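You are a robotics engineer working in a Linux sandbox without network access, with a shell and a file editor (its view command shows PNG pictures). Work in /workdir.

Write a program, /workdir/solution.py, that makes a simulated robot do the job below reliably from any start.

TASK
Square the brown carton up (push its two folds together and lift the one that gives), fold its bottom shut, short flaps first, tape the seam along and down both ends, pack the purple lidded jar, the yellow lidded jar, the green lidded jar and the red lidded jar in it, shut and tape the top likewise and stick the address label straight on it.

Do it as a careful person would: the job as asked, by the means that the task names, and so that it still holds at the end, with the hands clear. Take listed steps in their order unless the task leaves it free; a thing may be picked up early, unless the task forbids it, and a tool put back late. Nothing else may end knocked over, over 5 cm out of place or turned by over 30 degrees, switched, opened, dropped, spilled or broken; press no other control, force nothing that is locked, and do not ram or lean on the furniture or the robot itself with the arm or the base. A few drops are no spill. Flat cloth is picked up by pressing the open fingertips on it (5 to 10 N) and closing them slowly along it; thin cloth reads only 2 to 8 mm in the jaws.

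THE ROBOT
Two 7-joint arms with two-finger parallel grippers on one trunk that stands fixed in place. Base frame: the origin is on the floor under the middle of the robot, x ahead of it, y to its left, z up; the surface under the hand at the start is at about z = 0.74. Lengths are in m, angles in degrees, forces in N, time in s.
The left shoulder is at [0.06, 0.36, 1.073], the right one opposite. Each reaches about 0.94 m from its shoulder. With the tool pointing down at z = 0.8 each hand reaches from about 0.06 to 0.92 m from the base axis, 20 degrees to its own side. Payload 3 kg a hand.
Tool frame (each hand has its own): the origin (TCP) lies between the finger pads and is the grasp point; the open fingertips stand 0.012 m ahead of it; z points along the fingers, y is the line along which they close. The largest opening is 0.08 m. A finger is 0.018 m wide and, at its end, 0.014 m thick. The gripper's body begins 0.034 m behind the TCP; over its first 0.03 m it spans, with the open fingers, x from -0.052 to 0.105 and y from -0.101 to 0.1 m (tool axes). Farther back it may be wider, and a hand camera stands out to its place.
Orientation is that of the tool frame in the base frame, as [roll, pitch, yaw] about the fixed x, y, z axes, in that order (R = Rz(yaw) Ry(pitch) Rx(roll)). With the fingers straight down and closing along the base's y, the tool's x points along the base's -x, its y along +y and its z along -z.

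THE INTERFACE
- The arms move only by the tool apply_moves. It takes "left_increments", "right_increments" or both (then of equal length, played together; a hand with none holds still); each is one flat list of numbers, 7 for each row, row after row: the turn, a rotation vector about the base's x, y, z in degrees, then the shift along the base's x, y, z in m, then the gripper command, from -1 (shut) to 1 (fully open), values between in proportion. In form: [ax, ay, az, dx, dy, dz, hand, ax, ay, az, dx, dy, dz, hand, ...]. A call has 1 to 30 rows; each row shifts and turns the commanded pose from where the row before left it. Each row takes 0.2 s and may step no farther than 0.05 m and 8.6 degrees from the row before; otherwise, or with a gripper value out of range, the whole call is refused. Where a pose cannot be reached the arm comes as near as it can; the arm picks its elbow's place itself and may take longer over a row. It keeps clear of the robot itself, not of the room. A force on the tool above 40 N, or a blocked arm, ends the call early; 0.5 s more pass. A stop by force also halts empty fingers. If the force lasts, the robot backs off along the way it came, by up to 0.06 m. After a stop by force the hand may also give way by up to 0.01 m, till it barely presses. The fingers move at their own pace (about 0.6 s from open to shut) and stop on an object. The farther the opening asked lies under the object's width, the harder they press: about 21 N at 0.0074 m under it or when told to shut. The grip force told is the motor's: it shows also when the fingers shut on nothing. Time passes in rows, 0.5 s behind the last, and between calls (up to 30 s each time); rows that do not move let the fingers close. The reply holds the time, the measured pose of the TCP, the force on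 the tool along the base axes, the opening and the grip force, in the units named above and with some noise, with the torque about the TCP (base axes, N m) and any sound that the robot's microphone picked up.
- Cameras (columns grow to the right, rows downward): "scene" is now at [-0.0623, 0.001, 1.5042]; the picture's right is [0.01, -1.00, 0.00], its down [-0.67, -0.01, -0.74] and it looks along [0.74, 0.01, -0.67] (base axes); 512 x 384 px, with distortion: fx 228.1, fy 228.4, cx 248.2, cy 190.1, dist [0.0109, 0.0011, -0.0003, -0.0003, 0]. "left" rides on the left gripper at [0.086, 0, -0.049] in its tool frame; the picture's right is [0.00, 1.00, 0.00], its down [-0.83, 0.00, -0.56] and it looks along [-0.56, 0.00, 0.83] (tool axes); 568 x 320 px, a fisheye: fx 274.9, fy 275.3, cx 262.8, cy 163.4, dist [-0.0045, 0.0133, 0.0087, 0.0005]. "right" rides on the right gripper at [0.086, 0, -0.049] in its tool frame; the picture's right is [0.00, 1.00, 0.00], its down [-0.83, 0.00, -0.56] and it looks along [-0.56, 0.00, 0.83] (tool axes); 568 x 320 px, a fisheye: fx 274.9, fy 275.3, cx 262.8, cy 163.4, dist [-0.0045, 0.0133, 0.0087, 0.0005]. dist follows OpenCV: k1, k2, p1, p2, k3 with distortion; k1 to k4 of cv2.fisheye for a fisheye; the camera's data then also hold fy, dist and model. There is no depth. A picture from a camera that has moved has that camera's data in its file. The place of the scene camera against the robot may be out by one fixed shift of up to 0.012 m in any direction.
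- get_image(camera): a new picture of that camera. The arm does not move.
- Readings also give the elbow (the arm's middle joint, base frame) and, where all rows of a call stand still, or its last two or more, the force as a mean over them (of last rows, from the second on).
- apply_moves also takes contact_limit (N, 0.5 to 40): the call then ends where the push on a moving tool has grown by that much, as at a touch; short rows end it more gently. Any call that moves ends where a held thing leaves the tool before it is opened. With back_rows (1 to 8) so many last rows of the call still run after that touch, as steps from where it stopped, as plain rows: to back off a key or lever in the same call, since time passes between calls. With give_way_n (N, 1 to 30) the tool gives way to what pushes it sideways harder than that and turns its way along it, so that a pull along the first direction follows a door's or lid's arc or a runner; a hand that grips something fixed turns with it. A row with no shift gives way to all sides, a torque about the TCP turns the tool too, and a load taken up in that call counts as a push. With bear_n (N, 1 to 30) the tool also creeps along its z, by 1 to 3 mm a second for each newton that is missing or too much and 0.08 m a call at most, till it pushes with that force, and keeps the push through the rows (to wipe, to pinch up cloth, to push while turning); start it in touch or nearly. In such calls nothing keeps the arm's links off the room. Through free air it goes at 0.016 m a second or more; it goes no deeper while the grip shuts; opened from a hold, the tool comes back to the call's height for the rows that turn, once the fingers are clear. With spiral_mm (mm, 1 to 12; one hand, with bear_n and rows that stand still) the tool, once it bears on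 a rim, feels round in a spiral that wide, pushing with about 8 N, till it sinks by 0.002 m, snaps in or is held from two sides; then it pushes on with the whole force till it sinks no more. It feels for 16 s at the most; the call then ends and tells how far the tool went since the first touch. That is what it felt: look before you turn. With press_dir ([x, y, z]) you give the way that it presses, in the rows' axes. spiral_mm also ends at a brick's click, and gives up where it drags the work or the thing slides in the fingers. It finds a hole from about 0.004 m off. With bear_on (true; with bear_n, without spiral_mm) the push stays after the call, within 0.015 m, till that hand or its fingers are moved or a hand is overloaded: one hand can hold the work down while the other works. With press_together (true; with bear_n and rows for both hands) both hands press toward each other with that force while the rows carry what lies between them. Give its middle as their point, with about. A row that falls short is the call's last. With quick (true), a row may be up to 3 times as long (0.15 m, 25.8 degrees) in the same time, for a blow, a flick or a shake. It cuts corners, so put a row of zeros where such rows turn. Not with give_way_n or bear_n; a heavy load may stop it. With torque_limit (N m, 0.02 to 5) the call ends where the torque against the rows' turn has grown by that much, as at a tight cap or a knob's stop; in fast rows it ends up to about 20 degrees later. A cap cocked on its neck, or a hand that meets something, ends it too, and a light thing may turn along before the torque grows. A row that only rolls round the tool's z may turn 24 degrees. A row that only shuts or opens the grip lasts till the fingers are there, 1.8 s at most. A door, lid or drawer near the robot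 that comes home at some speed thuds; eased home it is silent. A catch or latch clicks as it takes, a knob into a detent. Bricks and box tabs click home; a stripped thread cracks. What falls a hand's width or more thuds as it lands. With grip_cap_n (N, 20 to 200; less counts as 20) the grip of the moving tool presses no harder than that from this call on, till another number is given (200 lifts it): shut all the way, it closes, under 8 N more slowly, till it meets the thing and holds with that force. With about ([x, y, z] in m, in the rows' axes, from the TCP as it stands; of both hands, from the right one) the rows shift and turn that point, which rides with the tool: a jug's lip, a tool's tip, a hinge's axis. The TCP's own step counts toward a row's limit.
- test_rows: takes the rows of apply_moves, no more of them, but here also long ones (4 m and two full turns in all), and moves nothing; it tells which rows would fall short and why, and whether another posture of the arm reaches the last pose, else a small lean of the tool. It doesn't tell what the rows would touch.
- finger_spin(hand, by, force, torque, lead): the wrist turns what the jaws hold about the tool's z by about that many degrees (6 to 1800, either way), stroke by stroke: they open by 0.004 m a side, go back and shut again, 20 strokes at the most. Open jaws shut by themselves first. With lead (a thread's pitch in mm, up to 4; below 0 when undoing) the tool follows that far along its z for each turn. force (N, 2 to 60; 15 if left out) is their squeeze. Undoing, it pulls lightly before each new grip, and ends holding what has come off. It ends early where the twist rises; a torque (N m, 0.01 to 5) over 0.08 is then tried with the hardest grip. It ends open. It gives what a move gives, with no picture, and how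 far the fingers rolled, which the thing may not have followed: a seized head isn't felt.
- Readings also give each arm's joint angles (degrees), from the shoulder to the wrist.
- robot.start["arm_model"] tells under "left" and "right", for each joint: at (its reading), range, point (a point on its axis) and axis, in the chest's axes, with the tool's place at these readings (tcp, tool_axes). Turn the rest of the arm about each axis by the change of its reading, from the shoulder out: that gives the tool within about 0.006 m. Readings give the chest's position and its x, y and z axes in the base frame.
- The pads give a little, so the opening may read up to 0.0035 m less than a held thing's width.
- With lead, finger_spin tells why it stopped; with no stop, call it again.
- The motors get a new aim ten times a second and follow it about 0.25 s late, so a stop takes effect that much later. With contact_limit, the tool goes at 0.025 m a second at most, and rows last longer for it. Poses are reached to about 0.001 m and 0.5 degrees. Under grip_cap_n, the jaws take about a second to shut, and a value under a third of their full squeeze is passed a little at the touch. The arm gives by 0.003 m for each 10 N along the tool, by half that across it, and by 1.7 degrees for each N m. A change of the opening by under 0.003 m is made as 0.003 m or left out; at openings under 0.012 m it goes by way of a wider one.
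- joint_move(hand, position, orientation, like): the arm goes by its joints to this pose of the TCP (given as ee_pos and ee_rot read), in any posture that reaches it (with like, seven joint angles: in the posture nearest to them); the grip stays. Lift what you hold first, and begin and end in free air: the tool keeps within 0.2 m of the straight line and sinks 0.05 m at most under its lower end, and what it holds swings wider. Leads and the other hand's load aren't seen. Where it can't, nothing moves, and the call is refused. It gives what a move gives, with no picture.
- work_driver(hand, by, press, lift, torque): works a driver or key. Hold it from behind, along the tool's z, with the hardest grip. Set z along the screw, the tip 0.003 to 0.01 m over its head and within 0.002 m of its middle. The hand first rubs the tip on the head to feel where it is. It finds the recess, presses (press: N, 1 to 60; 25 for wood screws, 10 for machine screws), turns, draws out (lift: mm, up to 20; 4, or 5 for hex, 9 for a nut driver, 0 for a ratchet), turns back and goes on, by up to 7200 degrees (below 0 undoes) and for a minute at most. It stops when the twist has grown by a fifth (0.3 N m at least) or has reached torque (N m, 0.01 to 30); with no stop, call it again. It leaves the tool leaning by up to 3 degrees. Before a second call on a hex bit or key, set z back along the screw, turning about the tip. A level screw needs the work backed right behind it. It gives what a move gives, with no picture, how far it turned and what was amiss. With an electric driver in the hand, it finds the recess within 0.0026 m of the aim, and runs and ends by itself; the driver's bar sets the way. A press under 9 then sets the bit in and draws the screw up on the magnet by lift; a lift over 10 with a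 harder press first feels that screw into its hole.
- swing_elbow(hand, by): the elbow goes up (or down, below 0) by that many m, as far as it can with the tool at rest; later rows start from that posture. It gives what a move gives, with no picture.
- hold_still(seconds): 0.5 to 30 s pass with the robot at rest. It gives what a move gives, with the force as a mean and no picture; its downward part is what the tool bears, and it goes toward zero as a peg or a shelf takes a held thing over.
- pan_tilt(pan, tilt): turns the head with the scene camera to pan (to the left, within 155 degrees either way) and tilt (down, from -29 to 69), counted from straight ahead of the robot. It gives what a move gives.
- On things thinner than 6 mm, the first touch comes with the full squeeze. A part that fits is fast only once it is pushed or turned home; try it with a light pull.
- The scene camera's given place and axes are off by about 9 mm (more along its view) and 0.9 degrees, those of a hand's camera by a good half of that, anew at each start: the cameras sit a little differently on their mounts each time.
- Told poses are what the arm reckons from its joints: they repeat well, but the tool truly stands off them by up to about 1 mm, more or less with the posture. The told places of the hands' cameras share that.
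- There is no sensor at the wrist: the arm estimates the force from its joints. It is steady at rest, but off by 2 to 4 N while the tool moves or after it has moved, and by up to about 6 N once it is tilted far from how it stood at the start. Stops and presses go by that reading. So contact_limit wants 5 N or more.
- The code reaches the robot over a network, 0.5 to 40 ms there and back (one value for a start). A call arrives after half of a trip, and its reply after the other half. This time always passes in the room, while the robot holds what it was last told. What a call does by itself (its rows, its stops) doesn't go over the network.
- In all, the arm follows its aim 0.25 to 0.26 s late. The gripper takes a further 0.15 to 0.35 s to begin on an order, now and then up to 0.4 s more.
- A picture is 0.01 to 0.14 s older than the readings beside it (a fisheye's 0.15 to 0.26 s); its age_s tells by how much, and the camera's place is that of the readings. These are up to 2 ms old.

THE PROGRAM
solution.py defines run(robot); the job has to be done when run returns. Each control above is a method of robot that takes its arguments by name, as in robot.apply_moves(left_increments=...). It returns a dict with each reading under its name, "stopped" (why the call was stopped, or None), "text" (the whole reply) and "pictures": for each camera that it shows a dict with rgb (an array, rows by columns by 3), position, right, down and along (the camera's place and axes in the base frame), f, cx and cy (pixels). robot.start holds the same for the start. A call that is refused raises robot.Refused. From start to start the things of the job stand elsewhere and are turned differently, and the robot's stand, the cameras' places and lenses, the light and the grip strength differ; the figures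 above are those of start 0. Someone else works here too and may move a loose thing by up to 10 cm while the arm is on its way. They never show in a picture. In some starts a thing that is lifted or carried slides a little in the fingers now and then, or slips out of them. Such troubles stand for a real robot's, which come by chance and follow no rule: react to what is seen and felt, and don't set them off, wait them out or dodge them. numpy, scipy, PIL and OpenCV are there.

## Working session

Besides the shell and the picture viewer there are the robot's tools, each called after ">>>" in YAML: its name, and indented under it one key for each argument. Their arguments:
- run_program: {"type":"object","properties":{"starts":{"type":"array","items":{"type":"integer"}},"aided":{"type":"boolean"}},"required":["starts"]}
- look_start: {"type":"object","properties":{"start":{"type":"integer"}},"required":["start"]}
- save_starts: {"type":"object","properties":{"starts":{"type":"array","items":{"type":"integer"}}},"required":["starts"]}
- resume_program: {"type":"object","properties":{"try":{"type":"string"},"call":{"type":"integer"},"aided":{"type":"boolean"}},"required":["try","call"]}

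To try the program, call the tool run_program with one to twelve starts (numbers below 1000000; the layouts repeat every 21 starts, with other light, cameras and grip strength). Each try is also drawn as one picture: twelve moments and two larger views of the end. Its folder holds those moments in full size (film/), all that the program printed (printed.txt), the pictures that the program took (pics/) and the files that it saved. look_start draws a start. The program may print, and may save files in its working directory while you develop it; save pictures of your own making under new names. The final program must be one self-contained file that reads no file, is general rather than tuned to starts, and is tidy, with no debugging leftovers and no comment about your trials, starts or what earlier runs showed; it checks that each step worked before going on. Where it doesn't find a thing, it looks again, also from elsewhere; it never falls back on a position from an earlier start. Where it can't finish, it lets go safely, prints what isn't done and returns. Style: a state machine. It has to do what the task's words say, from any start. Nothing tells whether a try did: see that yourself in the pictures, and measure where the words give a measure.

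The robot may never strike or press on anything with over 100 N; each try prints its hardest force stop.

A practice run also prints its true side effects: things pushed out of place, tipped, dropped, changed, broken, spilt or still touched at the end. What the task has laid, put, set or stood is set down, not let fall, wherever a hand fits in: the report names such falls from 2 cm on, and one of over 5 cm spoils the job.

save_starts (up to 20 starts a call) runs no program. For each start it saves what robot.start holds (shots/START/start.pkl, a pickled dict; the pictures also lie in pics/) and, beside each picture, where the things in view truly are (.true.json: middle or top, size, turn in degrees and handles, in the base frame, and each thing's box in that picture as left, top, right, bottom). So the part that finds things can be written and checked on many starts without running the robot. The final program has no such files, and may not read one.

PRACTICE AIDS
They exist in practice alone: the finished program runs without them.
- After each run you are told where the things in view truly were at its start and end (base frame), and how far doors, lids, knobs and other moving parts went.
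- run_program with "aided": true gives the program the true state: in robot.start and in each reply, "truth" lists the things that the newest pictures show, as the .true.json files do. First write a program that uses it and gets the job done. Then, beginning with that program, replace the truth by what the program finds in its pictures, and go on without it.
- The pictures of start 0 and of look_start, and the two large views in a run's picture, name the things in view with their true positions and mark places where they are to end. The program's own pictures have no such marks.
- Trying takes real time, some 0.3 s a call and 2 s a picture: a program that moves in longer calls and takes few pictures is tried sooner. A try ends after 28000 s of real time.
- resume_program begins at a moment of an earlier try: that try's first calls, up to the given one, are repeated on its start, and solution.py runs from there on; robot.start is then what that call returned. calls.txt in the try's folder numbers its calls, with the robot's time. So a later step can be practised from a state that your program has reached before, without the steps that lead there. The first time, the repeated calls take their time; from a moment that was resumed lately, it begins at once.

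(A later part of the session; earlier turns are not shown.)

View /workdir/tmp/p100a.png

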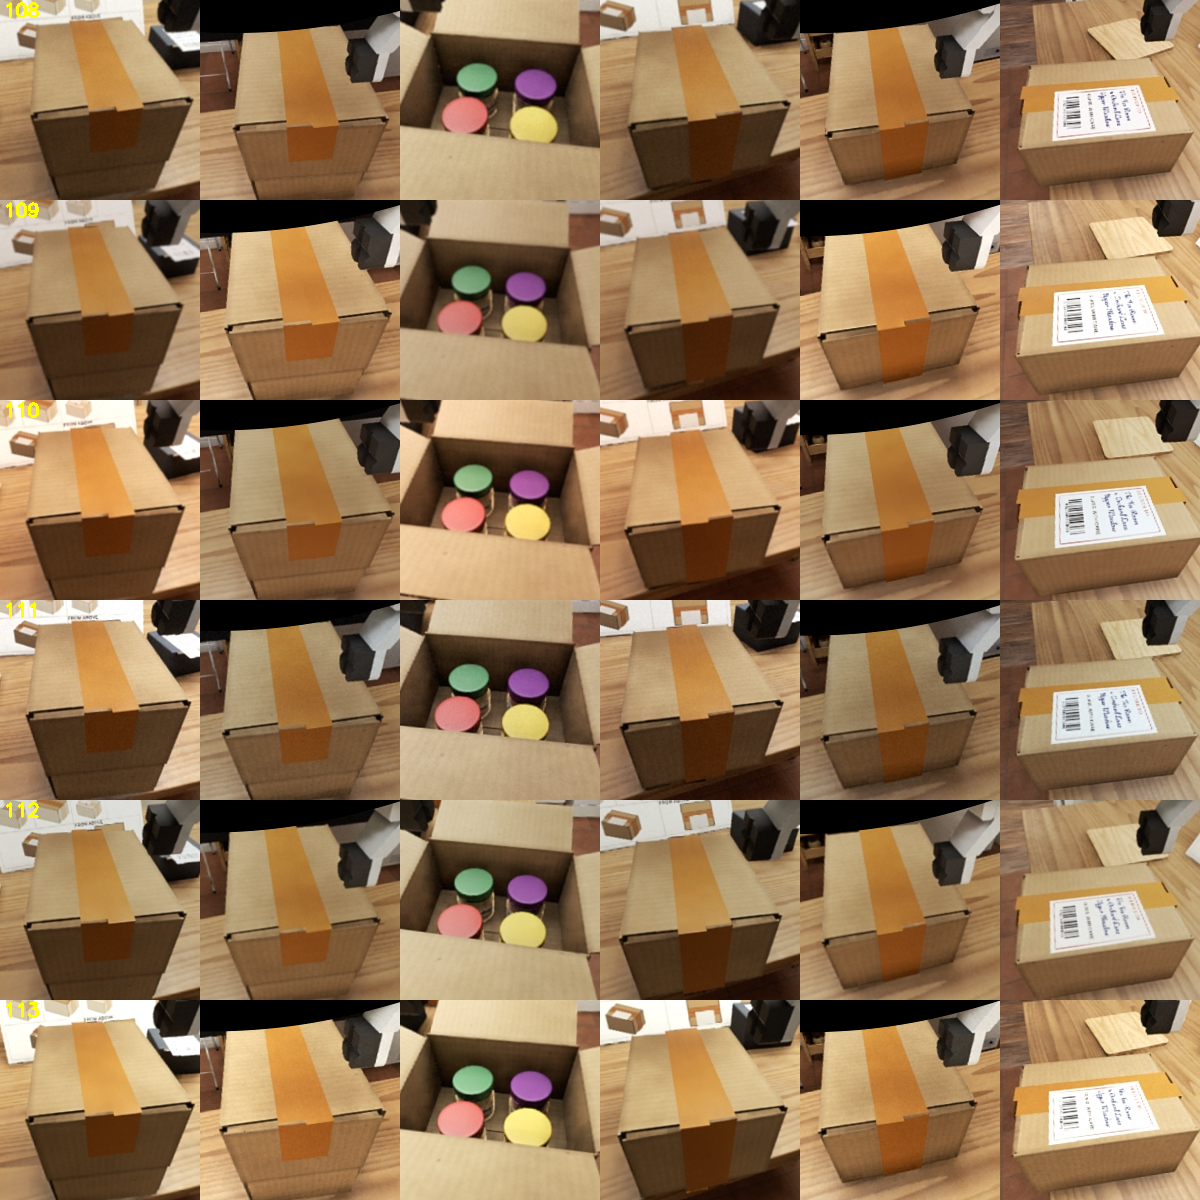

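View /workdir/tmp/p100b.png

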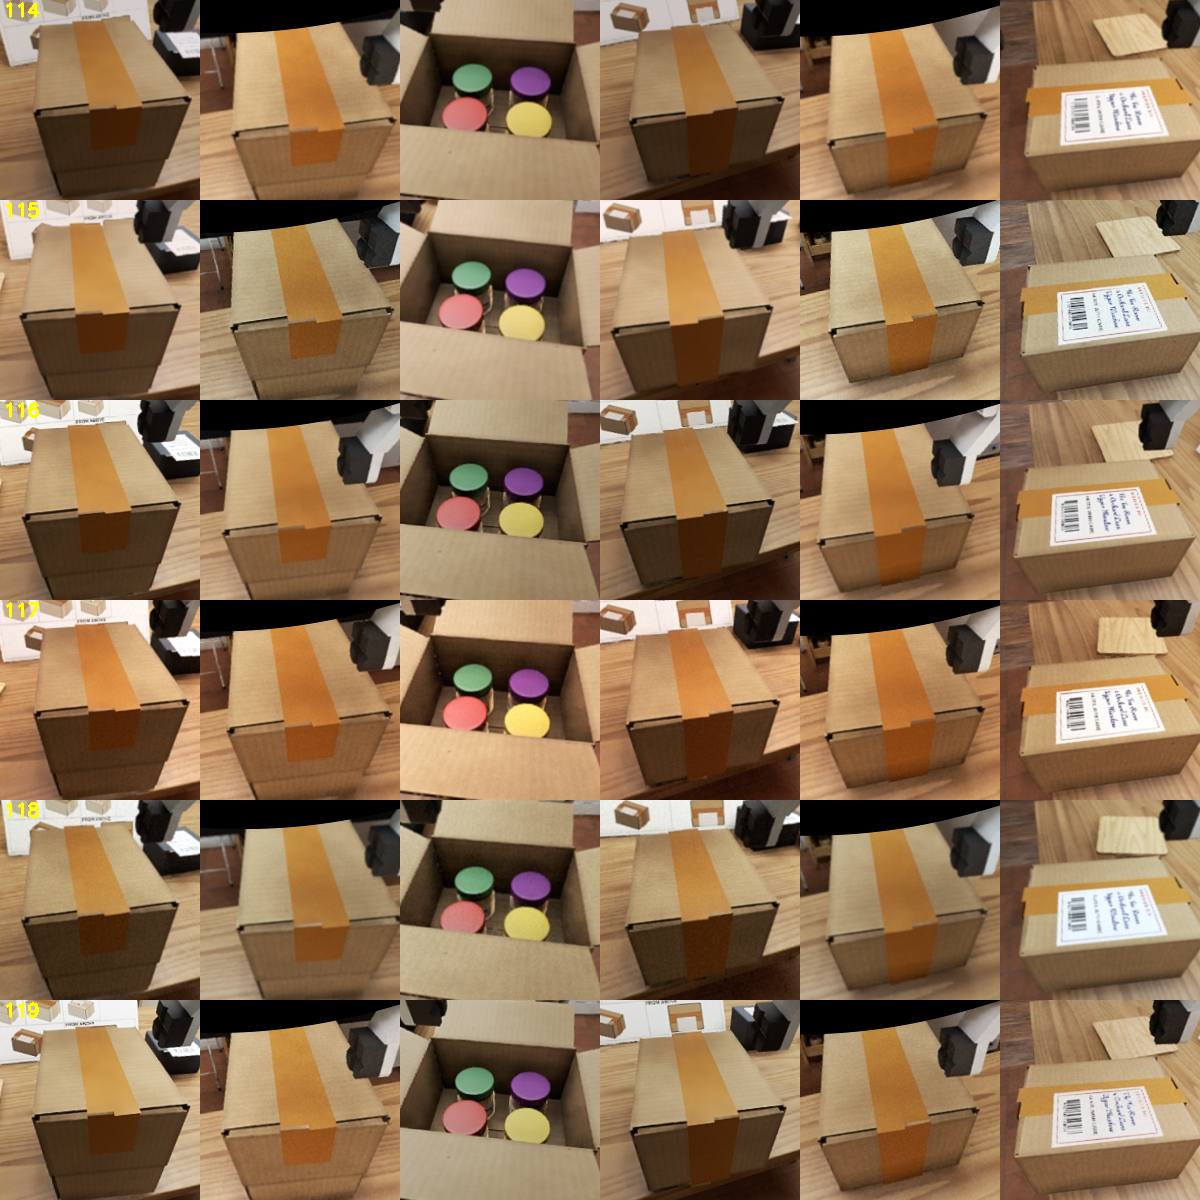

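```bash
cd /workdir; python3 tools/proof.py 97 96 98 99 100 101 102 && cp tmp/a.png tmp/p97a.png; python3 tools/proof.py 97 103 104 105 106 107 && cp tmp/a.png tmp/p97b.png; for d in runs/097_start*; do echo "$d: $(tr '\n' '|' < $d/printed.txt)"; done; cmp solution.py tmp/final_100.py && echo "solution.py is the one tried in run 100"
```

```text
runs/097_start100: Setback in put_jar: stopped in row 4 (left hand): the held thing left the tool; the commanded pose is now the measured one|
runs/097_start101: 
runs/097_start102: 
runs/097_start103: 
runs/097_start104: 
runs/097_start105: 
runs/097_start106: 
runs/097_start107: 
runs/097_start96: 
runs/097_start97: Setback in smooth_label: it found no way there; nothing moved|Setback in fetch_label: the label is no longer where it was|Setback in fetch_label: the label is no longer where it was|Setback in fetch_label: the label is no longer where it was|Setback in fetch_label: the label is no longer where it was|Setback in recover: it found no way there; nothing moved|Setback in fetch_label: the label is no longer where it was|Not done: sticking the label on straight|
runs/097_start98: 
runs/097_start99: 
solution.py is the one tried in run 100
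```

View /workdir/runs/100_start114/film.png

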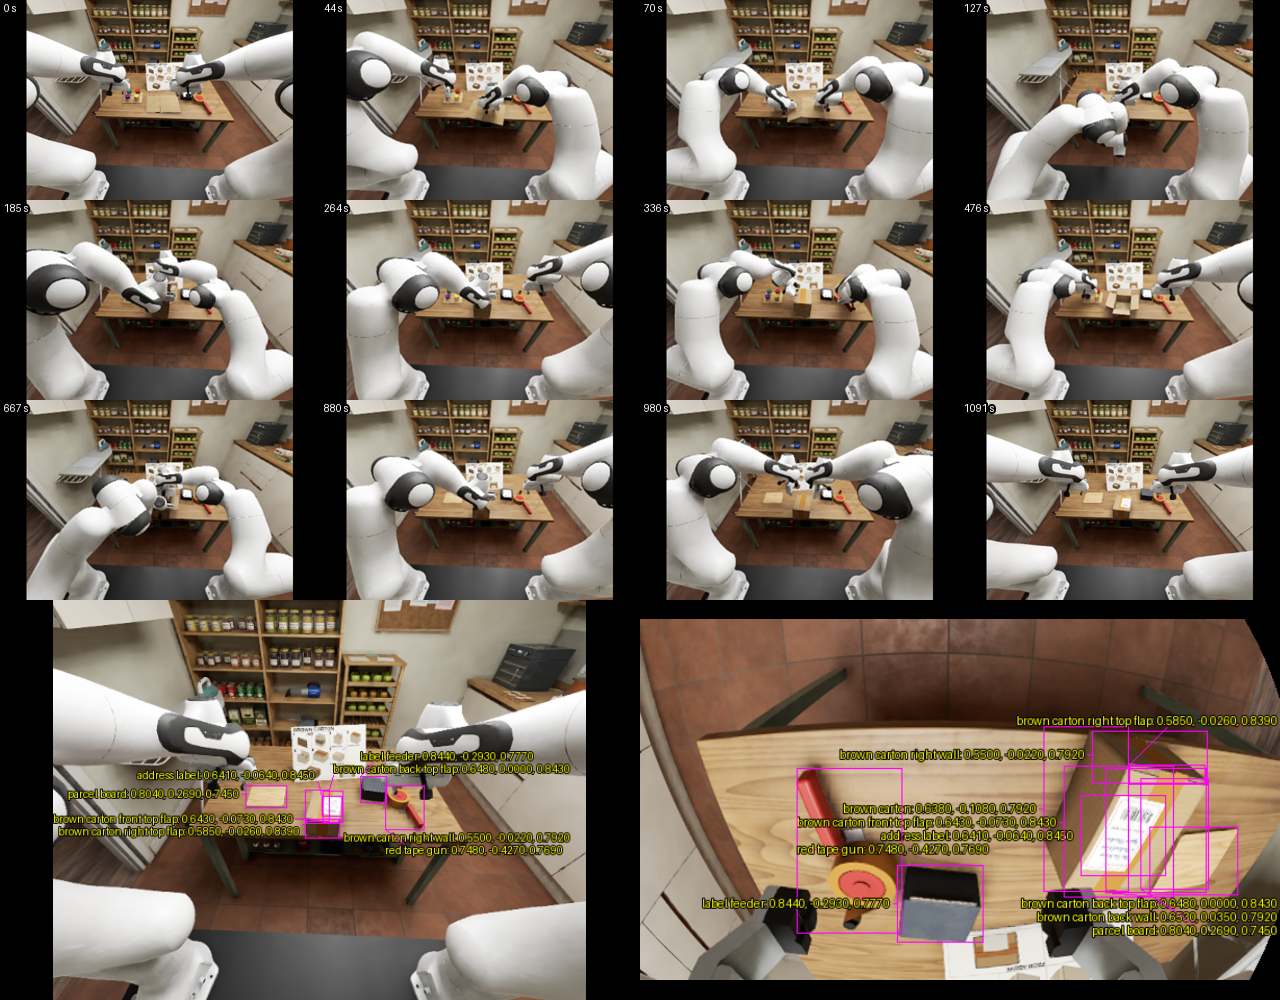

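View /workdir/tmp/p97a.png

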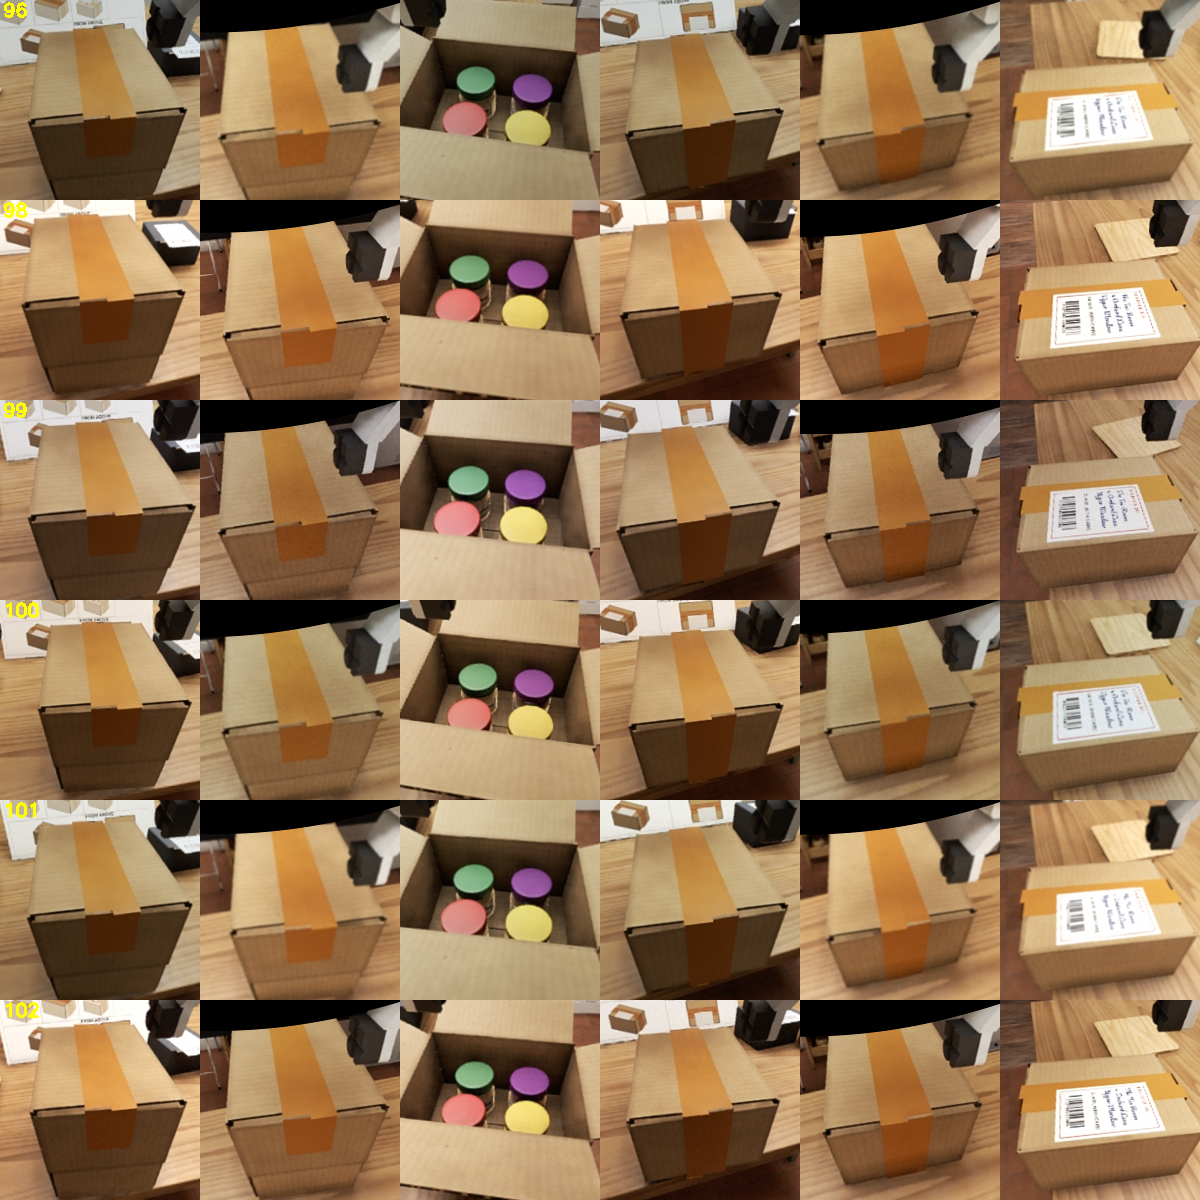

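View /workdir/tmp/p97b.png

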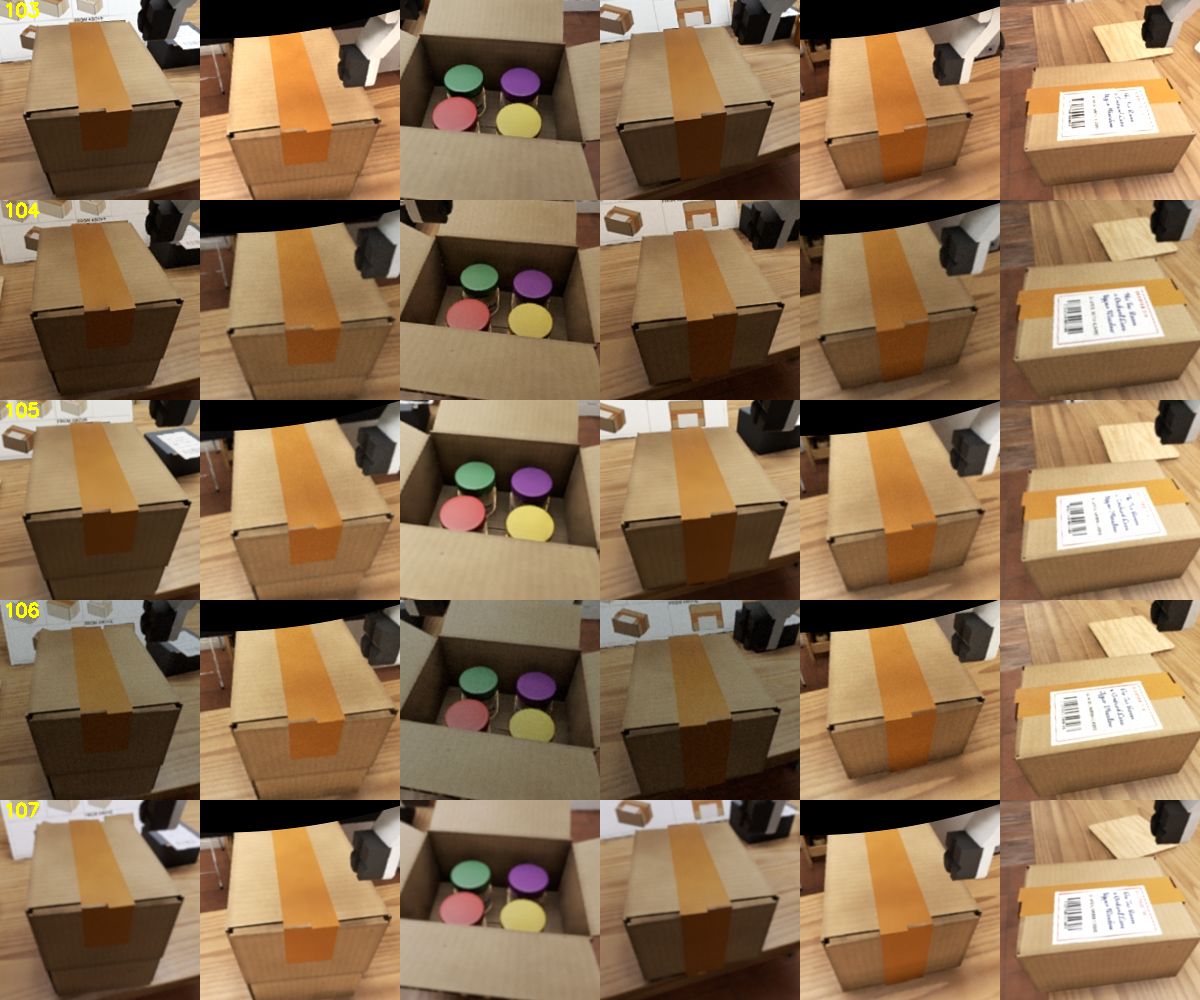

